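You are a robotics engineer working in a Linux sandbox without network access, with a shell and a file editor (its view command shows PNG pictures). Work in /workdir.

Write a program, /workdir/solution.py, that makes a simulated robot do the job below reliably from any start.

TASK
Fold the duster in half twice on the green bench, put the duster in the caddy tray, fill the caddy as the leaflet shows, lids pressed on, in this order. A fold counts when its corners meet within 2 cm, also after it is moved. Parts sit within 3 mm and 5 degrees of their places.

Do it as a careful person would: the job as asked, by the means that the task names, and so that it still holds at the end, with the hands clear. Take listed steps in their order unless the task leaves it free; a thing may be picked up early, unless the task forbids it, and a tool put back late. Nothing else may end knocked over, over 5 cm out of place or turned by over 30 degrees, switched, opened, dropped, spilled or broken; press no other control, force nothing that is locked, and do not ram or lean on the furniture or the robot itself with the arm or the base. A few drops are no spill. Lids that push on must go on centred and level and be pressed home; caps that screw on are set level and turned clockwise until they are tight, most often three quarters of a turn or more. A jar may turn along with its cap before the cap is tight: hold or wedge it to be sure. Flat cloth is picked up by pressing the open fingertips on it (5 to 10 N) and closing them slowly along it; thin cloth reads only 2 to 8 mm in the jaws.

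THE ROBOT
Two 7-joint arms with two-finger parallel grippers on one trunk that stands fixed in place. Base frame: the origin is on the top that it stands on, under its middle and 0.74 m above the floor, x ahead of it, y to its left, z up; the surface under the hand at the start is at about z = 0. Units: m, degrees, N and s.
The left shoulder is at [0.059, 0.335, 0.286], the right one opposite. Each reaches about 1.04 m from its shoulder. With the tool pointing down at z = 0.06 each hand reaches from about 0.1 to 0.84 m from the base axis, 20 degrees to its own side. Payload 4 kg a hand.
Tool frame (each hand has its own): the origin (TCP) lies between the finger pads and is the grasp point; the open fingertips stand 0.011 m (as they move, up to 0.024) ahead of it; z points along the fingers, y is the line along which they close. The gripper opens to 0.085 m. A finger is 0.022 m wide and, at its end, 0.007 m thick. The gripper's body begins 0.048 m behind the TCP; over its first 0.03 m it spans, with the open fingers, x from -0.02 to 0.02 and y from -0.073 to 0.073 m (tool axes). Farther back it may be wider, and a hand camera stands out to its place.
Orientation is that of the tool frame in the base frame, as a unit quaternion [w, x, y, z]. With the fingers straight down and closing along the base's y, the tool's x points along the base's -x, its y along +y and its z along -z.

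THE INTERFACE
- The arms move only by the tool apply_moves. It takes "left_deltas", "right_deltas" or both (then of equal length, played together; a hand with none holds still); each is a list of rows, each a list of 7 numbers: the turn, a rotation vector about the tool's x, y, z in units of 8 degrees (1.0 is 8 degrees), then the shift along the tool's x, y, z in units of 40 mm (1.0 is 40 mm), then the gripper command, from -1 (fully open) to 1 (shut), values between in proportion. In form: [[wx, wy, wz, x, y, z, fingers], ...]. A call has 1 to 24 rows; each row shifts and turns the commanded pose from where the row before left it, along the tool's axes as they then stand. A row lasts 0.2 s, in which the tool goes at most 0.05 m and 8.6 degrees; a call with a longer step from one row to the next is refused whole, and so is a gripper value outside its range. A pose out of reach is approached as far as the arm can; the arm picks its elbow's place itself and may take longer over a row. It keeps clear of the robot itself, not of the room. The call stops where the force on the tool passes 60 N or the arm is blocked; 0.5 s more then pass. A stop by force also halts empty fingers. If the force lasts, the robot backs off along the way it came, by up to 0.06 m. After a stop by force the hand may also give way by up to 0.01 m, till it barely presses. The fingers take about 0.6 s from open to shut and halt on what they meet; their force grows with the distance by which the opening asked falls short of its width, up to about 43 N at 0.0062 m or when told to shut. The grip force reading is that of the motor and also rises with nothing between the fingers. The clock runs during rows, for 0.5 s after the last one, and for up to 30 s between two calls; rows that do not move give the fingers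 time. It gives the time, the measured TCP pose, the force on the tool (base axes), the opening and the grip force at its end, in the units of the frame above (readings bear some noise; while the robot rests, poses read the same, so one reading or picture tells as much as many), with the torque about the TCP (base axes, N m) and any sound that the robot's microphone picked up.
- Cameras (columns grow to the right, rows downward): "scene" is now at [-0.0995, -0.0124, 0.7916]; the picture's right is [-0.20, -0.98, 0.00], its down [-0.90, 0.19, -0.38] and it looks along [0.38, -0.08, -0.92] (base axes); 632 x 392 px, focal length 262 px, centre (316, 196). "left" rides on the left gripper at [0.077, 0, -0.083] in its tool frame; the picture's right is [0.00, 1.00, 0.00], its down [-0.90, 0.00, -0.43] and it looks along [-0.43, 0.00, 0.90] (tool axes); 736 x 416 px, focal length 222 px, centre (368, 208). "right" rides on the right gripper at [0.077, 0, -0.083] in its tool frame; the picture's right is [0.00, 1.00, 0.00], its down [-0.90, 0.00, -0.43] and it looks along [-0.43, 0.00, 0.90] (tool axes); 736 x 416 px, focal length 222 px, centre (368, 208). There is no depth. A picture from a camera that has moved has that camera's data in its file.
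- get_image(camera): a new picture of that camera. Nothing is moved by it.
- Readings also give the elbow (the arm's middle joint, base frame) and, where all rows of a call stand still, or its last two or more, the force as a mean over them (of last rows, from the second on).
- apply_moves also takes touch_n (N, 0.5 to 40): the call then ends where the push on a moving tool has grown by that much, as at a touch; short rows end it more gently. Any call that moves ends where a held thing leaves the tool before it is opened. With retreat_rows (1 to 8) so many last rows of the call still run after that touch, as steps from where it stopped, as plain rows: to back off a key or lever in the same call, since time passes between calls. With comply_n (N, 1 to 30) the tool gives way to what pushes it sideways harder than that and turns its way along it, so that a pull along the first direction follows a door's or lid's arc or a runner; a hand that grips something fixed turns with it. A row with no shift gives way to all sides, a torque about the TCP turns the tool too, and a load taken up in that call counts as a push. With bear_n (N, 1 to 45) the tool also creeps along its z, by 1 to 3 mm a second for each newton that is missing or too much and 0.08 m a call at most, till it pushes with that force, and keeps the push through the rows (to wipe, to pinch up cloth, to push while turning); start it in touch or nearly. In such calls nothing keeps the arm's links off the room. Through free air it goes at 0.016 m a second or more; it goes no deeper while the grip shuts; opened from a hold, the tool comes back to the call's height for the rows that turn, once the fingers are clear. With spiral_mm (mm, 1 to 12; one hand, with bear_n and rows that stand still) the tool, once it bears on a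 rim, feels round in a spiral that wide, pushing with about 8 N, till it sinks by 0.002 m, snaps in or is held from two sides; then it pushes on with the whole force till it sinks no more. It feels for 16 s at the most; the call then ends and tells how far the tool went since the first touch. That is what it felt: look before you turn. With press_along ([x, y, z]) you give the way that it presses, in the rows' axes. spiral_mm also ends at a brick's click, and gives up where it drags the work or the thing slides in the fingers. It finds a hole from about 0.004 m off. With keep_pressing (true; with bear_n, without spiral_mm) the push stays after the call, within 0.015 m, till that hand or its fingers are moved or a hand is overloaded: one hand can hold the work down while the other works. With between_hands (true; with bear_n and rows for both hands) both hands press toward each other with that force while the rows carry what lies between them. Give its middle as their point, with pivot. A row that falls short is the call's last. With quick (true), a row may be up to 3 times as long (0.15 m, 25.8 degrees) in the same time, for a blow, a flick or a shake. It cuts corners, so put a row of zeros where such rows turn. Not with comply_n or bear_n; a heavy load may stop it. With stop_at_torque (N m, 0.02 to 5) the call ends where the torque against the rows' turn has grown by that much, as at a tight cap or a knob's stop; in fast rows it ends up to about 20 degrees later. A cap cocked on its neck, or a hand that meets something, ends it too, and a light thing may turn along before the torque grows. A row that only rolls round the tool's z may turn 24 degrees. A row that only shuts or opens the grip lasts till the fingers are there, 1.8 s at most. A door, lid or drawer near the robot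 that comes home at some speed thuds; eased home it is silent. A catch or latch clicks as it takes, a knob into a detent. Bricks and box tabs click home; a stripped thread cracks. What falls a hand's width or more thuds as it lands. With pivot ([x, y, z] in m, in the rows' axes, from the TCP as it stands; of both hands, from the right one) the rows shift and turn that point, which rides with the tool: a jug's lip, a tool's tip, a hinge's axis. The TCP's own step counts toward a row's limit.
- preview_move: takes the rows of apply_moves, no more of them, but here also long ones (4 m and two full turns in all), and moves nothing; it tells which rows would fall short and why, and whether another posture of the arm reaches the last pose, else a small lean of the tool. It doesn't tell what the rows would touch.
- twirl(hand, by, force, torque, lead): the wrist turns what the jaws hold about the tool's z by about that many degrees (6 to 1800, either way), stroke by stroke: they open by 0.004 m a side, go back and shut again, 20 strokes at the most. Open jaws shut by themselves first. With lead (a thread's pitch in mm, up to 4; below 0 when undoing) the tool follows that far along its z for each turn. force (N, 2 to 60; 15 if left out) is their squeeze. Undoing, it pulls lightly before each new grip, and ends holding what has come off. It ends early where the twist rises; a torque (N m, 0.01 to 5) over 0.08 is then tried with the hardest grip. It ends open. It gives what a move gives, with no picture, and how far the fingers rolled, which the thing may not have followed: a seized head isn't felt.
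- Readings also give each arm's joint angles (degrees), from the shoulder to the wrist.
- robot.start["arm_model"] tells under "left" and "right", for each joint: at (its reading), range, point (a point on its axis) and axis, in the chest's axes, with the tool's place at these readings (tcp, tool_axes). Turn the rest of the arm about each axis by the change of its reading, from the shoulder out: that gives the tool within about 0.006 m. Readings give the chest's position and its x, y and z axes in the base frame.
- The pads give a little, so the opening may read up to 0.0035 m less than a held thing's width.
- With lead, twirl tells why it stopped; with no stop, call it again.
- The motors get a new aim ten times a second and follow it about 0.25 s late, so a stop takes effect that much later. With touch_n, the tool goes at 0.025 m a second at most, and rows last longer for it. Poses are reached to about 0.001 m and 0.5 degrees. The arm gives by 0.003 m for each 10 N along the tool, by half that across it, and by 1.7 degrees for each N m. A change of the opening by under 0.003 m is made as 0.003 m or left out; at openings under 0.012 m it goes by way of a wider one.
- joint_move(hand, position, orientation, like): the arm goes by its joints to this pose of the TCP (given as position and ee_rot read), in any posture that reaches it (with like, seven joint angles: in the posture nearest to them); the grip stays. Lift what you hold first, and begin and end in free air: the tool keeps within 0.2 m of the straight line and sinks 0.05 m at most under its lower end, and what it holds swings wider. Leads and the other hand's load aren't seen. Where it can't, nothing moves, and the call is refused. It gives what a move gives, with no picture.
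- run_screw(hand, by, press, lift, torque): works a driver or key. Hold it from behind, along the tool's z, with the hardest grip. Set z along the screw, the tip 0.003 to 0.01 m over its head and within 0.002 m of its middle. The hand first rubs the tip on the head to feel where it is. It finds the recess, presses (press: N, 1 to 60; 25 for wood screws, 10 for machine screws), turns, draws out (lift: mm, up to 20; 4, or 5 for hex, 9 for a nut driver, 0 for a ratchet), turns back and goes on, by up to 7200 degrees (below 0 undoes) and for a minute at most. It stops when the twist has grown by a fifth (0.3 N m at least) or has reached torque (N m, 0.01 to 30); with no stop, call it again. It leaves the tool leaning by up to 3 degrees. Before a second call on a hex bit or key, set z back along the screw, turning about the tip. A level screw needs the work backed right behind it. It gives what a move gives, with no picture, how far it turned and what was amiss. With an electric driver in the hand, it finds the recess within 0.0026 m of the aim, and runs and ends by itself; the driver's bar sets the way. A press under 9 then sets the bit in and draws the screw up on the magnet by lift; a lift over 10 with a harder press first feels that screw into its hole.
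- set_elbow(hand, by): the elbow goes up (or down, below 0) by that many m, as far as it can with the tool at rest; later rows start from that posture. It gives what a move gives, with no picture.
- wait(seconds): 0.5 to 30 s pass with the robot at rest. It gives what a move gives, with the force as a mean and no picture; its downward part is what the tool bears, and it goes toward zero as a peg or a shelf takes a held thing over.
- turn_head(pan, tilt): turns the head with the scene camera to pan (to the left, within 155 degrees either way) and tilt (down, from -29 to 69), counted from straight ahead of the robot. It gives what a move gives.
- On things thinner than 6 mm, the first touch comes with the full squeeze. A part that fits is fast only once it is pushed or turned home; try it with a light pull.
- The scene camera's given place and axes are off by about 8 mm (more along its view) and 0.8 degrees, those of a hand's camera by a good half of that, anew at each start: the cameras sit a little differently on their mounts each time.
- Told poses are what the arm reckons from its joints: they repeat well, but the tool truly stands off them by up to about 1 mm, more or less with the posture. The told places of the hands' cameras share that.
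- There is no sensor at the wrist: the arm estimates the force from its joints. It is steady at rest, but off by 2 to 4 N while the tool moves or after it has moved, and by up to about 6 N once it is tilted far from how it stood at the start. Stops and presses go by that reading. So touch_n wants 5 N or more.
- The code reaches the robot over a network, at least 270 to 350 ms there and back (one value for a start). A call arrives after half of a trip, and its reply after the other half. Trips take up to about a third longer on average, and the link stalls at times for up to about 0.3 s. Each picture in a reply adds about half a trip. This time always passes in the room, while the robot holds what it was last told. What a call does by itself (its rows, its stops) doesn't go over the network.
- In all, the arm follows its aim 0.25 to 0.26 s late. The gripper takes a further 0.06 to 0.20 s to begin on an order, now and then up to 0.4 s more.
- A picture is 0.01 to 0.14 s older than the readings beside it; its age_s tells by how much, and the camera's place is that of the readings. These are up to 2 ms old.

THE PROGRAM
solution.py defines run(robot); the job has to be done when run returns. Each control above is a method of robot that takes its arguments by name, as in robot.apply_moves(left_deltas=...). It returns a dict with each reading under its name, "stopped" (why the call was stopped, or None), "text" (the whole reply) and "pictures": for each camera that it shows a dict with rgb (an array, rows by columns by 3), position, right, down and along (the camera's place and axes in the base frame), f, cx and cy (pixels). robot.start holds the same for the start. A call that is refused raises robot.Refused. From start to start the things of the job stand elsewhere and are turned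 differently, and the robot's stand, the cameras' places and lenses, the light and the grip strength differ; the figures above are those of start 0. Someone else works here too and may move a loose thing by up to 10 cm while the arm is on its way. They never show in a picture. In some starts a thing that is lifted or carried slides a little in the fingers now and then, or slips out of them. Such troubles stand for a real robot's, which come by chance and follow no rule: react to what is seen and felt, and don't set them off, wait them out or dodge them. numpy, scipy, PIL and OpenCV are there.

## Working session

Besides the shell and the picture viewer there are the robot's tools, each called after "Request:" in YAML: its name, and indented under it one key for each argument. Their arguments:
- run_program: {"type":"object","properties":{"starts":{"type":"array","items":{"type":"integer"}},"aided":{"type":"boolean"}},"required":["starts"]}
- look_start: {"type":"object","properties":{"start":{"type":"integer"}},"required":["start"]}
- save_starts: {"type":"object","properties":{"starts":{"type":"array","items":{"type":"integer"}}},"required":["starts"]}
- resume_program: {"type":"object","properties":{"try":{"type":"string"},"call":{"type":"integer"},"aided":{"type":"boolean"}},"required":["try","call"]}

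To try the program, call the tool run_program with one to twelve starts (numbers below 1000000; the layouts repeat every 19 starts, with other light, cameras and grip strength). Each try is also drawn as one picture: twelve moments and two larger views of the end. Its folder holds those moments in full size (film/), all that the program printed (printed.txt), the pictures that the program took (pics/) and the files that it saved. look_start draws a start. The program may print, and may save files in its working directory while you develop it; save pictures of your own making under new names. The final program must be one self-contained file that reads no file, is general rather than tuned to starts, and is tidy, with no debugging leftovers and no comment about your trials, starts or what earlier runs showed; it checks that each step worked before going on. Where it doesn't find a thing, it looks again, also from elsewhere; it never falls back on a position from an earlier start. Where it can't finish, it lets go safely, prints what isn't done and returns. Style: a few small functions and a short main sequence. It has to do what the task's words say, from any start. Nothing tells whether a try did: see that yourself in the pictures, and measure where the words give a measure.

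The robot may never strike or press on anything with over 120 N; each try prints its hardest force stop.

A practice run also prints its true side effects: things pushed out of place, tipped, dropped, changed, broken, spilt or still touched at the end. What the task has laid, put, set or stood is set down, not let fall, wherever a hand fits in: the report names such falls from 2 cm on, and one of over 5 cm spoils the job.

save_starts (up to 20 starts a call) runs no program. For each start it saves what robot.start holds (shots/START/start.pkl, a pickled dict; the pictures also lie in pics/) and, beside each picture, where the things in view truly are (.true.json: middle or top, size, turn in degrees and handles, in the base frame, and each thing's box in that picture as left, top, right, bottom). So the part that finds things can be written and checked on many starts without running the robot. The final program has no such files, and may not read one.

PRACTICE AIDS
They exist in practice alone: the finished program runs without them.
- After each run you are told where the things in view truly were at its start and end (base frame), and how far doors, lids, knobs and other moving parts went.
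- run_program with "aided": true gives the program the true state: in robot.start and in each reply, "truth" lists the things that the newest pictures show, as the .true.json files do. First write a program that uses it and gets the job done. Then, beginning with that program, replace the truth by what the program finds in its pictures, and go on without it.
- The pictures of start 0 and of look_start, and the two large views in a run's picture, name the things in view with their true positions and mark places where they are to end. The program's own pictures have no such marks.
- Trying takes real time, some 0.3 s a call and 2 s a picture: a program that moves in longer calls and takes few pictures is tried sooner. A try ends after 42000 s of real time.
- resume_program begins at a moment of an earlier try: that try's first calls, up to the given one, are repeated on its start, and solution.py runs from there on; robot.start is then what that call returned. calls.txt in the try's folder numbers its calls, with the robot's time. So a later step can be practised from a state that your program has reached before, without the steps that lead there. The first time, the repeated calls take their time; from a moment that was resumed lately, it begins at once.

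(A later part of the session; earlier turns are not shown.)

```bash
cd /workdir && cut -c1-210 runs/014_start0/log.txt | sed 's/np.float64//g' | grep -v gripped | head -120
```

```text
[   21] caddy [0.4148, -0.1056, 0.0] 0.1552
[   31] brown tin call 14 t 27.4 home False tilt 25 pitch [3, 22] yaw [180, 180]
[   40]   close 17 q 0.35 d [0.0, -0.8, -0.6] ang 0.5 true-est [1.5, -0.3, 0.3] tilt 24
[   49]   inhand 22 [-1.02, 0.27, 0.8] [-0.0, 0.1, 0.0] [[40.0, 57.0]]
[   49]   held 22 q 0 d [-1.2, -0.3, -0.4] ang 0.1 true-est [2.1, -0.6, 0.9] tilt 0
[   57]   touched True [-0.1, -0.3, -0.4] [0.3, -1.2, 2.1]
[   61]   put 29 q 0.34 d [0.6, -0.1, -0.7] ang 0.1 true-est [2.0, 0.1, 1.2] tilt 0
[   63] brown tin call 29 t 59.4 home True tilt 0 pitch [0, 0] yaw [135, 135]
[   68]   close 32 q 0.46 d [1.4, 0.2, -0.2] ang 0.0 true-est [1.2, -0.2, 0.7] tilt 0
[   79]   inhand 37 [-0.29, -0.03, 0.67] [0.0, 0.1, -0.0] [[49.0, 54.0]]
[   79]   held 37 q 0 d [-0.2, 0.2, -0.7] ang 0.1 true-est [0.5, -0.5, 0.4] tilt 0
[   86]   touched True [-0.6, 0.5, -0.7] [1.4, -1.4, 2.6]
[   90]   put 44 q 0.43 d [-0.5, 0.5, -0.9] ang 0.4 true-est [0.6, -0.9, 1.4] tilt 0
[   92] black tin call 44 t 86.5 home True tilt 0 pitch [0, 0] yaw [175, -180]
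[   96]   close 47 q 0.41 d [-0.3, -0.1, -0.1] ang 0.0 true-est [0.9, -0.2, 0.6] tilt 0
[  106]   inhand 52 [-0.27, 0.42, 0.67] [-0.0, -0.6, -0.0] [[42.0, 55.0]]
[  106]   held 52 q 0 d [-0.3, -0.4, -0.7] ang 0.6 true-est [1.2, -0.4, 0.3] tilt 0
[  113]   touched True [-0.7, -0.8, -0.8] [0.1, -1.8, 2.1]
[  117]   put 59 q 0.41 d [-0.7, -0.3, -1.3] ang 0.7 true-est [1.5, -1.1, 1.8] tilt 0
[  118] brown lid call 59 t 113.2 home True tilt 0 pitch [0, 0] yaw [-123, -135]
[  122]   close 62 q 0.39 d [-0.8, -1.1, 0.2] ang 0.0 true-est [0.6, -0.6, -0.2] tilt 0
[  131]   inhand 67 [1.78, 0.1, -1.74] [0.0, -1.0, 0.0] [[76.0, 98.0]]
[  131]   held 67 q 0 d [1.3, 1.2, 1.7] ang 1.0 true-est [0.1, -1.5, -2.8] tilt 0
[  137]   touched True [0.4, -0.1, 4.3] [1.0, -0.2, 3.8]
[  141]   put 74 q 0.5 d [0.1, -0.1, 4.1] ang 2.0 true-est [-0.1, -1.3, -2.1] tilt 0
[  146]   lid touch [0.0, 0.4, -0.0] [1.0, -1.4, 1.9]
[  150]   lid press 15 [1.1, 0.7, -0.7] [-0.6, -1.9, 16.0]
[  154]   call 79 heard snap
[  154]   lid press 30 [1.2, 1.0, -2.0] [-3.4, -2.7, 29.8]
[  158]   lid press 45 [1.5, 1.3, -2.2] [-6.6, -4.6, 44.1]
[  162]   pressed 83 q 0.52 d [0.2, -0.2, 3.0] ang 1.5 true-est [-0.2, -1.3, -3.0] tilt 0
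[  164] TROUBLE no way to take the black lid
[  187] TROUBLE no way to take the black lid
[  214] TROUBLE no way to take the black lid
[  238] black lid call 124 t 243.5 home False tilt 22 pitch [8, 30] yaw [-176, 180]
[  242]   close 127 q 0.54 d [0.9, -1.1, 0.4] ang 1.3 true-est [-0.3, -0.1, -2.6] tilt 24
[  251]   inhand 132 [-0.6, 0.09, 0.43] [-0.0, 0.5, 0.0] [[54.0, 101.0]]
[  251]   held 132 q 0 d [-0.7, -0.1, -0.1] ang 0.5 true-est [-0.6, -0.5, -1.4] tilt 2
[  258]   touched True [0.6, -0.8, 1.3] [1.0, 1.3, 1.5]
[  262]   put 139 q 0.51 d [0.2, -0.4, 1.2] ang 1.4 true-est [0.0, -0.6, -1.2] tilt 0
[  263] black lid call 139 t 267.4 home True tilt 0 pitch [0, 0] yaw [165, 165]
[  267]   close 142 q 0.35 d [-1.6, -0.5, 0.2] ang 0.0 true-est [1.8, -0.5, -0.2] tilt 0
[  277]   inhand 147 [1.24, -0.04, -1.48] [0.0, -2.5, 0.0] [[63.0, 98.0]]
[  277]   held 147 q 0 d [1.2, -0.3, 1.5] ang 2.5 true-est [0.1, -0.6, -0.9] tilt 0
[  285]   touched True [0.0, -0.5, 2.9] [0.6, -0.8, 2.3]
[  289]   put 154 q 0.52 d [0.9, -0.9, 4.2] ang 2.3 true-est [-1.0, -0.5, -2.2] tilt 0
[  294]   lid touch [0.2, 0.2, -0.2] [0.2, -0.3, 3.2]
[  298]   lid press 15 [0.9, 0.5, -0.8] [-1.3, 0.0, 14.7]
[  302]   call 159 heard snap
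[  302]   lid press 30 [1.7, 0.7, -2.0] [-4.3, -0.5, 27.9]
[  306]   lid press 45 [2.0, 0.6, -2.1] [-8.0, -1.5, 44.4]
[  311]   pressed 163 q 0.52 d [1.4, -1.2, 3.2] ang 1.7 true-est [-0.6, -0.2, -3.2] tilt 0
[  311] oil bottle call 163 t 309.3 home False tilt 90 pitch [45, 45] yaw [0, 0]
[  319]   close 167 q 0.49 d [0.8, -0.7, 0.0] ang 0.4 true-est [-0.9, -0.1, 0.1] tilt 90
[  331]   inhand 172 [0.16, -0.19, 0.21] [0.0, -2.1, -0.0] [[51.0, 73.0]]
[  331]   held 172 q 0 d [-0.3, -0.2, -0.0] ang 2.1 true-est [-0.7, 0.5, 1.0] tilt 90
[  337]   touched True [0.2, 0.4, 0.7] [0.6, -1.1, -0.5]
[  342]   put 178 q 0.55 d [0.1, 0.6, -0.9] ang 3.5 true-est [-0.0, 0.3, 0.9] tilt 90
[  342] oil bottle call 178 t 340.6 home False tilt 90 pitch [33, 60] yaw [-8, 0]
[  347]   close 181 q 0.47 d [-0.2, 0.5, -0.1] ang 0.1 true-est [0.3, 0.4, 0.1] tilt 90
[  359]   inhand 186 [-0.05, 0.01, -0.68] [-0.2, 0.6, -0.3] [[69.0, 86.0]]
[  359]   held 186 q 0 d [0.6, 0.0, 0.3] ang 0.7 true-est [-1.8, -0.4, -0.5] tilt 0
[  365]   touched True [0.5, -0.1, 0.3] [0.8, 1.1, 0.6]
[  369]   put 193 q 0.38 d [1.1, 0.2, 0.6] ang 0.8 true-est [-1.0, -0.4, -0.6] tilt 0
[  370] oil bottle call 193 t 371.3 home True tilt 0 pitch [0, 0] yaw [-90, -105]
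[  373] TROUBLE the right arm has no clear way to [ 0.34 -0.53  0.13]
[  401] oil bottle call 208 t 410.4 home True tilt 0 pitch [0, 0] yaw [-139, -135]
[  407]   close 211 q 0.46 d [-0.1, 0.3, 0.0] ang 0.0 true-est [-0.3, -1.2, -0.0] tilt 0
[  421]   inhand 217 [-1.16, 0.11, 0.14] [-0.0, 0.1, 0.0] [[66.0, 96.0]]
[  421]   held 217 q 0 d [-0.7, -0.9, -0.1] ang 0.1 true-est [1.0, -0.3, 0.7] tilt 0
[  428]   touched True [0.1, -0.0, -0.4] [-0.2, -1.3, 1.8]
[  432]   put 224 q 0.46 d [0.2, -0.0, 0.6] ang 2.6 true-est [0.9, 0.4, -0.6] tilt 0
[  433] cleaner bottle call 224 t 443.6 home False tilt 90 pitch [30, 60] yaw [90, 60]
[  439]   close 227 q 0.5 d [-0.3, -0.8, -0.1] ang 0.2 true-est [0.3, -0.1, 0.1] tilt 90
[  452]   inhand 233 [0.44, -0.26, -0.93] [-0.1, 0.5, -0.1] [[60.0, 76.0]]
[  452]   held 233 q 0 d [0.5, 0.4, 0.8] ang 0.5 true-est [-0.9, -1.2, -1.1] tilt 0
[  459]   touched True [0.5, -0.2, 1.2] [0.4, -0.5, 0.8]
[  462]   put 240 q 0.41 d [0.9, 0.3, 0.3] ang 0.4 true-est [-0.8, -0.4, -0.3] tilt 0
[  464] cleaner bottle call 240 t 475.9 home True tilt 0 pitch [0, 0] yaw [-120, -120]
[  472]   close 244 q 0.47 d [-0.3, -0.4, 0.0] ang 0.0 true-est [0.4, 0.3, -0.0] tilt 0
[  486]   inhand 250 [-0.1, 0.19, -0.23] [-0.0, -0.1, -0.0] [[70.0, 96.0]]
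[  486]   held 250 q 0 d [0.1, -0.2, 0.2] ang 0.1 true-est [0.4, 0.8, 0.1] tilt 0
[  494]   touched True [0.9, -0.4, 0.2] [-0.3, -2.5, 2.1]
[  498]   put 257 q 0.37 d [0.7, -0.6, 0.5] ang 2.7 true-est [1.2, 1.0, -0.5] tilt 0
[  499] cream bottle call 257 t 513.2 home True tilt 0 pitch [15, 15] yaw [-133, -120]
[  508]   close 261 q 0.45 d [-0.3, -0.2, -0.0] ang 0.0 true-est [0.1, -0.5, 0.0] tilt 0
[  520]   inhand 266 [-1.09, -0.02, -0.57] [0.4, 0.3, -0.1] [[59.0, 92.0]]
[  520]   held 266 q 0 d [-0.5, -0.8, 0.8] ang 0.5 true-est [0.1, 0.2, 0.2] tilt 1
[  527]   touched True [0.0, -0.5, 0.1] [1.5, -2.7, 3.0]
[  531]   put 273 q 0.35 d [-0.1, 0.4, -0.5] ang 0.4 true-est [-0.1, -1.0, 0.5] tilt 0
[  532] brush call 273 t 546.9 home False tilt 17 pitch [49, 60] yaw [-36, 0]
[  543]   close 278 q 0.51 d [-0.5, -1.0, -1.3] ang 3.2 true-est [0.5, 0.2, 0.7] tilt 15
[  553]   inhand 283 [-0.86, 0.04, -0.28] [0.0, 0.7, -0.0] [[19.0, 45.0]]
[  553]   held 283 q 0 d [0.7, 0.0, -0.6] ang 0.7 true-est [-0.5, -0.6, 1.0] tilt 6
[  559]   touched True [-0.3, -0.4, 1.4] [2.4, 1.7, 0.2]
[  562]   put 290 q 0.47 d [0.6, -0.6, -2.8] ang 5.1 true-est [0.5, -0.5, 3.3] tilt 0
[  563] brush call 290 t 582.8 home True tilt 0 pitch [0, 0] yaw [0, -90]
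[  566] TROUBLE the right arm has no clear way to [ 0.3  -0.51  0.08]
[  593] brush call 305 t 621.4 home True tilt 0 pitch [0, 0] yaw [-179, -90]
[  598]   close 308 q 0.35 d [-1.2, 0.8, -0.1] ang 0.0 true-est [0.6, -0.6, 0.6] tilt 0
[  610]   inhand 313 [-0.53, -0.1, 0.55] [0.0, 1.7, -0.0] [[42.0, 94.0]]
[  610]   held 313 q 0 d [-0.1, -0.5, -0.6] ang 1.7 true-est [0.1, 0.4, 1.1] tilt 0
[  617]   touched True [-0.1, 0.4, 0.2] [0.0, -1.2, 3.2]
[  621]   put 320 q 0.44 d [0.1, -0.8, -3.2] ang 1.6 true-est [0.9, 1.5, 3.7] tilt 0
[  622] knob call 320 t 650.2 home False tilt 97 pitch [7, 0] yaw [-90, -90]
[  627]   close 323 q 0.47 d [-0.2, -0.7, -0.0] ang 0.2 true-est [-0.2, 0.3, 0.3] tilt 97
[  635]   inhand 328 [0.16, -0.58, -0.59] [0.0, -2.6, -0.1] [[53.0, 80.0]]
[  635]   held 328 q 0 d [-0.6, 0.2, 0.6] ang 2.6 true-est [-0.2, -0.2, -0.6] tilt 90
[  643]   touched True [-0.7, -0.8, -1.9] [0.3, -1.0, 2.4]
[  648]   put 335 q 0.59 d [0.3, 0.4, -0.5] ang 3.8 true-est [0.1, -0.6, -0.5] tilt 97
[  648] knob call 335 t 675.2 home False tilt 90 pitch [30, 60] yaw [90, 90]
[  655]   close 338 q 0.45 d [0.4, -3.9, 0.3] ang 3.6 true-est [-0.0, 3.7, -1.2] tilt 97
[  670]   inhand 344 [1.19, 0.09, 0.37] [-0.0, -1.7, -0.1] [[33.0, 45.0]]
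[  670]   held 344 q 0 d [-0.1, -0.9, 0.8] ang 1.7 true-est [-0.4, -2.0, -4.9] tilt 4
[  677]   touched True [-0.2, -0.2, 5.5] [-0.1, -1.1, 0.1]
[  680]   put 351 q 0.57 d [-0.7, -0.8, 1.3] ang 1.0 true-est [-0.9, -0.5, -1.3] tilt 0
[  682] knob call 351 t 707.0 home True tilt 0 pitch [0, 0] yaw [90, 90]
[  687]   close 354 q 0.5 d [-1.2, -0.8, 0.0] ang 0.0 true-est [-0.4, -0.5, -0.0] tilt 0
[  696]   inhand 359 [0.11, -0.09, -0.75] [-0.1, 1.6, 0.0] [[40.0, 63.0]]
[  696]   held 359 q 0 d [0.1, -0.1, 0.8] ang 1.6 true-est [0.2, -1.3, -0.9] tilt 0
```

View /workdir/runs/014_start0/film.png

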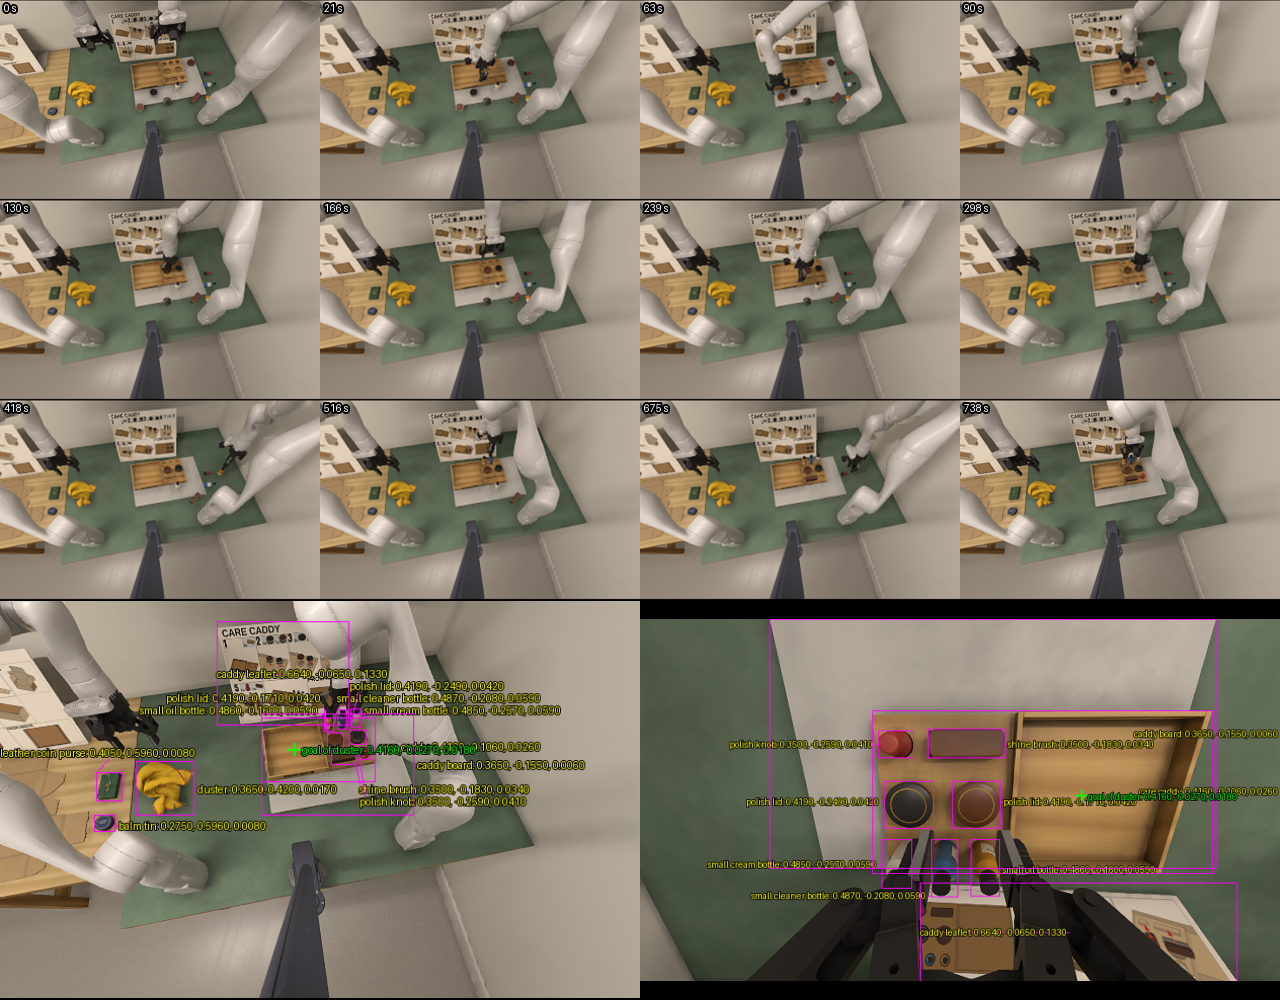

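```bash
cd /workdir && cut -c1-170 runs/014_start6/log.txt | grep -v -E "gripped|inhand|held" | sed -n '12,70p' | grep -E "brush|close|TROUBLE|snap|lid (press|touch)" | tail -32; cat > dev/t_close.py <<'EOF'
import sys; sys.path.insert(0,'/workdir/dev')
from rec import *
def shot(r,call): return [i for i,x in enumerate(r.shots) if x['call']==call][0]
ns=load_src(); out=[]
for run,cs in (('runs/014_start0',(62,67,83,127,308,320)),):
    r=Rec(ns,run)
    for c in cs:
        im=cv2.imread(r.shots[shot(r,c)]['file']); out.append(cv2.resize(im[110:330,258:478],None,fx=2,fy=2,interpolation=cv2.INTER_CUBIC))
cv2.imwrite('v/a.png',np.vstack([np.hstack(out[:3]),np.hstack(out[3:6])]))
EOF
python3 dev/t_close.py
```

```text
[  134]   lid touch [-0.2, 0.4, -0.1] [1.1, -1.8, 2.0]
[  139]   lid press 15 [0.7, 0.7, -0.9] [0.5, -2.3, 14.8]
[  142]   call 64 heard snap
[  142]   lid press 30 [1.1, 0.6, -2.1] [-3.1, -3.0, 31.5]
[  146]   lid press 45 [1.6, 0.5, -2.3] [-5.0, -4.3, 45.3]
[  159]   close 72 q 0.47 d [-0.9, 0.3, 0.9] ang 1.7 true-est [1.7, -0.3, -3.3] tilt 23
[  184]   close 87 q 0.42 d [-0.5, -0.8, 0.2] ang 0.0 true-est [1.2, 0.3, -0.2] tilt 0
[  216]   lid touch [0.9, 0.6, -0.4] [1.5, -1.0, 1.2]
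[  220]   lid press 15 [0.9, 0.2, -0.9] [-1.1, -1.4, 14.9]
[  224]   call 104 heard snap
[  224]   lid press 30 [0.9, 0.4, -2.2] [-3.3, -1.4, 29.6]
[  228]   lid press 45 [1.2, 0.4, -2.4] [-5.4, -1.2, 44.8]
[  243]   close 112 q 0.4 d [0.2, 0.2, -0.1] ang 0.7 true-est [0.5, -0.1, 0.1] tilt 90
[  274]   close 128 q 0.42 d [-0.9, -0.5, -0.0] ang 0.0 true-est [1.5, -0.0, 0.0] tilt 0
[  305]   close 144 q 0.53 d [1.2, -0.7, -0.0] ang 0.0 true-est [0.4, -0.7, 0.0] tilt 0
[  337]   close 159 q 0.47 d [-0.2, -0.5, 0.0] ang 0.0 true-est [0.5, -0.4, -0.0] tilt 0
[  358] brush call 171 t 340.3 home False tilt 87 pitch [27, 60] yaw [93, 60]
[  362]   close 174 q 0.18 d [1.4, -2.3, -0.1] ang 2.3 true-est [-1.5, 1.5, -1.3] tilt 87
[  362] TROUBLE the brush is not where it was
[  392] brush call 188 t 383.9 home False tilt 87 pitch [27, 60] yaw [96, 60]
[  397]   close 191 q 0.22 d [0.7, -2.3, -0.2] ang 3.5 true-est [-0.6, 0.7, -0.3] tilt 87
[  397] TROUBLE the brush is not where it was
[  426] brush call 205 t 429.1 home False tilt 87 pitch [27, 60] yaw [95, 60]
[  431]   close 208 q 0.24 d [0.6, -3.0, -0.0] ang 3.4 true-est [-0.8, 2.2, -0.7] tilt 87
[  431] TROUBLE the brush is not where it was
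[  460] brush call 222 t 474.1 home False tilt 87 pitch [27, 60] yaw [95, 60]
[  465]   close 225 q 0.23 d [0.8, -2.3, -0.1] ang 3.5 true-est [-0.9, 1.3, -0.7] tilt 87
[  465] TROUBLE the brush is not where it was
[  494] brush call 239 t 519.4 home False tilt 87 pitch [27, 60] yaw [96, 60]
[  499]   close 242 q 0.19 d [-0.1, -0.9, -0.2] ang 0.5 true-est [-0.0, -0.2, -0.1] tilt 87
[  499] TROUBLE the brush is not where it was
[  505]   close 247 q 0.45 d [-0.6, 0.0, 0.0] ang 0.0 true-est [0.9, -0.9, -0.0] tilt 0
```

View /workdir/v/a.png

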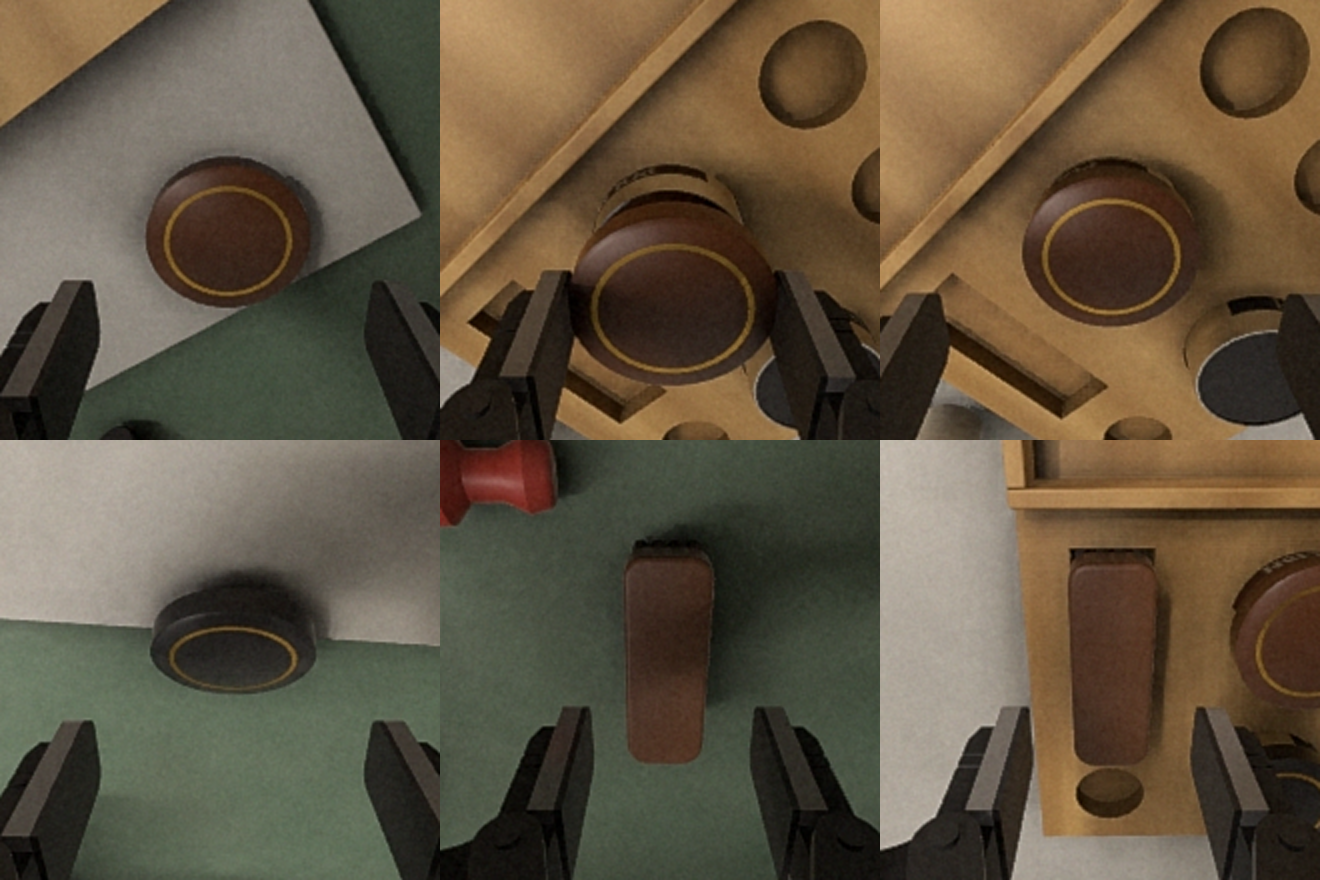

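```bash
cd /workdir && cat > dev/t_shape.py <<'EOF'
import sys,time; sys.path.insert(0,'/workdir/dev')
from rec import *
ns=load_src(); globals().update({k:v for k,v in ns.items() if k[:2]!='__'})
def load(run):
    r=Rec(ns,run); rig=r.rig; rig.board=rig.caddy=find_station([r.pic(0)])
    I=[i for i,x in enumerate(r.shots) if x['cam']=='right']; P=[];T=[]
    for i in I[:5]: P.append(r.pic(i)); T.append(rig.tool('right'))
    calibrate(rig,'right',P,T,.02); return r,I
def dataset(name,runs,near=.22):
    D=[]
    for run in runs:
        r,I=load(run); G={}
        for i in I:
            x=r.shots[i]
            for t in x['truth']:
                if t['name']==name and t['tilt'] in(0,87) and norm(np.subtract(t['centre'],x['meta']['position']))<near:
                    G.setdefault((tuple(t['centre']),t['yaw'],t['tilt']),[]).append(i)
        for (c,yaw,tilt),II in G.items():
            II=sorted(II,key=lambda i:norm(np.subtract(c,r.shots[i]['meta']['position'])))[:4]
            D.append((np.array(c),yaw,tilt,[r.pic(i) for i in II]))
    return D
def frames_for(part,D):
    out=[]
    for c,yaw,tilt,P in D:
        best=None
        for p in part:
            for R in ([turn(Z,yaw)] if tilt==0 else [turn(Z,yaw)@turn(X,s*tilt) for s in(1,-1)]):
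                F=pose(c-R[:,2]*p.height/2,R); l=likeness(p.shape,F[None],P)[0]
                if best is None or l>best[0]: best=l,p,F
        out.append((best[1].colour,best[2],P))
    return out
def score(make,x,data,full=False):
    S={}; tot=0; dz=[]
    for col,F,P in data:
        if col not in S: S[col]=Shape(make(x,col),count=20)
        v,b=fit_edges([(S[col],p) for p in P],lambda v:[about(F[:3,3],nudge(v))@F]*len(P),(.001,.001,.003 if full else .0002,.002,.002,.01),(4,3,2))
        tot+=b[:,0].sum()/(b[:,1].sum()+10); dz.append(v[2])
    return (tot/len(data),np.round(np.array(dz)*1000,1)) if full else tot/len(data)
def tune(make,x,steps,data,rounds=4):
    x=np.array(x,float); best=score(make,x,data); print('before',round(best,3),score(make,x,data,True)[1])
    for k in range(rounds):
        for i in range(len(x)):
            for s in(1,-1):
                moved=False
                while True:
                    y=x.copy(); y[i]+=s*steps[i]/(1+k//2); q=score(make,y,data)
                    if q>best+1e-4: x,best,moved=y,q,True
                    else: break
                if moved: break
        print(k,x.round(2),round(best,3),flush=True)
    print('after',score(make,x,data,True)[1]); return x
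if __name__=='__main__':
    runs=['runs/014_start0','runs/014_start6']; parts=leaflet_parts()
    if sys.argv[1]=='lid':
        data=frames_for(parts[2:4],dataset('polish lid',runs)); print(len(data))
        tune(lambda x,c:Solid([(0,0,c),(x[0],0,c),(x[0],x[1],c),(x[2],x[3],c),(x[4],x[6],GOLD),(x[5],x[6]+.1,c),(0,x[6]+.2)]),[27.5,6.5,26.3,8,20.4,18.6,9.4],[.4,.7,.6,.5,.3,.3,.4],data)
    else:
        data=frames_for(parts[7:8],dataset('shine brush',runs)); print(len(data))
        tune(lambda x,c:Solid([(0,0,'black'),(x[0]-x[3],0,'black'),(x[0]-x[4],x[5],'brown'),(x[0],x[5]+.1,'brown'),(x[0],x[6]-x[7],'brown'),(x[0]-x[7],x[6],'brown'),(0,x[6])],core=(x[1]-x[0],x[2]-x[0])),[4.5,40,14,2,2,17,31,1],[.7,.4,.4,.6,.6,.7,.5,.5],data)
EOF
(timeout 550 python3 dev/t_shape.py lid > /tmp/a.txt &  timeout 550 python3 dev/t_shape.py brush > /tmp/b.txt; wait); cat /tmp/a.txt /tmp/b.txt
```

```text
18
before 0.419 [2.6 3.5 3.3 3.8 1.4 2.9 3.8 1.7 1.9 2.3 2.6 2.2 1.4 1.2 2.1 1.2 1.8 1.3]
0 [27.9  6.5 26.9  8.  21.  19.5  9. ] 0.728
1 [27.5  7.9 26.9  8.5 21.3 19.5  9. ] 0.763
2 [27.5   7.55 26.9   8.5  21.15 19.35  9.4 ] 0.786
3 [27.5   7.9  27.2   8.5  21.15 19.35  9.4 ] 0.79
after [-0.1  0.5 -0.4  0.4  0.1 -0.2 -0.3  0.9  1.1  0.3  0.8 -0.1  0.5 -0.5
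 -0.5 -1.1  1.   0.7]
4
before 0.398 [-4.2 -1.9 -1.2 -1.6]
0 [ 4.5 38.8 13.2  0.8  2.6 17.  31.   1. ] 0.54
1 [ 4.5 38.8 13.2  0.8  2.6 17.  31.   1. ] 0.54
2 [ 4.5  38.8  13.4   0.5   2.6  17.   30.25  1.  ] 0.554
3 [ 4.85 39.   13.4   0.5   2.3  17.   30.25  1.  ] 0.567
after [ 0.1  0.2  0.3 -0.3]
```

```bash
cd /workdir && python3 - <<'EOF'
import sys; sys.path.insert(0,'dev')
from truth_tab import truth; import numpy as np
for s in range(19):
    T=truth(s); c=np.array([t for t in T if t['name']=='care caddy'][0]['centre']); L=[t for t in T if t['name']=='caddy leaflet']
    P=[(t['name'].split()[1],(np.array(t['centre'])-c).round(2)[:2].tolist()) for t in T if t['name'].split()[0] in('small','polish','shine') and t['centre'][0]-c[0]>.06]
    d=[t for t in T if t['name']=='duster'][0]
    print(s,c[:2],(np.array(L[0]['centre'])-c).round(3)[:2],L[0]['yaw'],L[0].get('tilt'),L[0]['size'],P)
EOF
cat runs/013_start5/calls.txt | head -5; python3 dev/mont.py v/a.png 2 1 0 runs/013_start5/pics/*scene.png runs/013_start5/pics/00[2-4]*right.png 2>&1 | tail -1; ls runs/013_start5/pics | grep png
```

```text
0 [ 0.415 -0.107] [0.249 0.042] -93.0 0 [0.42, 0.193, 0.265] []
1 [ 0.365 -0.157] [ 0.228 -0.102] -90.0 0 [0.42, 0.193, 0.265] []
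2 [ 0.415 -0.207] [ 0.233 -0.038] -89.0 0 [0.42, 0.193, 0.265] []
3 [ 0.365 -0.157] [0.251 0.03 ] -89.0 0 [0.42, 0.193, 0.265] [('oil', [0.1, -0.33]), ('cream', [0.08, -0.21])]
4 [ 0.415 -0.157] [0.246 0.01 ] -88.0 0 [0.42, 0.193, 0.265] [('cleaner', [0.07, -0.22]), ('knob', [0.08, -0.34])]
5 [ 0.415 -0.207] [ 0.251 -0.037] -91.0 0 [0.42, 0.193, 0.265] [('cleaner', [0.16, -0.3])]
6 [ 0.415 -0.207] [0.237 0.024] -89.0 0 [0.42, 0.193, 0.265] []
7 [ 0.415 -0.107] [0.233 0.025] -92.0 0 [0.42, 0.193, 0.265] [('cleaner', [0.11, -0.24])]
8 [ 0.415 -0.207] [0.26  0.019] -90.0 0 [0.42, 0.193, 0.265] [('cleaner', [0.09, -0.23])]
9 [ 0.365 -0.157] [ 0.248 -0.034] -88.0 0 [0.42, 0.193, 0.265] [('knob', [0.09, -0.23])]
10 [ 0.415 -0.107] [ 0.245 -0.03 ] -85.0 0 [0.42, 0.193, 0.265] []
11 [ 0.365 -0.157] [0.244 0.032] -85.0 0 [0.42, 0.193, 0.265] [('oil', [0.08, -0.34])]
12 [ 0.415 -0.207] [0.234 0.011] -88.0 0 [0.42, 0.193, 0.265] [('cleaner', [0.08, -0.34])]
13 [ 0.415 -0.107] [ 0.235 -0.067] -89.0 0 [0.42, 0.193, 0.265] []
14 [ 0.415 -0.207] [0.256 0.047] -92.0 0 [0.42, 0.193, 0.265] []
15 [ 0.415 -0.207] [0.239 0.035] -89.0 0 [0.42, 0.193, 0.265] []
16 [ 0.415 -0.107] [0.248 0.012] -87.0 0 [0.42, 0.193, 0.265] [('cleaner', [0.07, -0.34])]
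17 [ 0.365 -0.157] [0.247 0.043] -85.0 0 [0.42, 0.193, 0.265] [('cleaner', [0.17, -0.24])]
18 [ 0.415 -0.157] [ 0.256 -0.046] -87.0 0 [0.42, 0.193, 0.265] [('cleaner', [0.09, -0.27])]
1 0.2 s get_image
2 1.9 s apply_moves
3 4.3 s apply_moves
4 4.6 s get_image
5 7.2 s apply_moves
AttributeError: 'NoneType' object has no attribute 'shape'
000_left.png
000_right.png
000_scene.png
001_scene.png
004_left.png
007_right.png
009_right.png
012_right.png
016_right.png
021_right.png
023_right.png
026_left.png
031_left.png
033_left.png
036_left.png
```

```bash
cd /workdir && python3 -c "
import cv2
im=cv2.imread('runs/013_start5/pics/009_right.png'); cv2.imwrite('v/a.png',cv2.resize(im[::-1,::-1][0:330,130:610],None,fx=2.2,fy=2.2,interpolation=cv2.INTER_CUBIC))"
```

```text
(no output)
```

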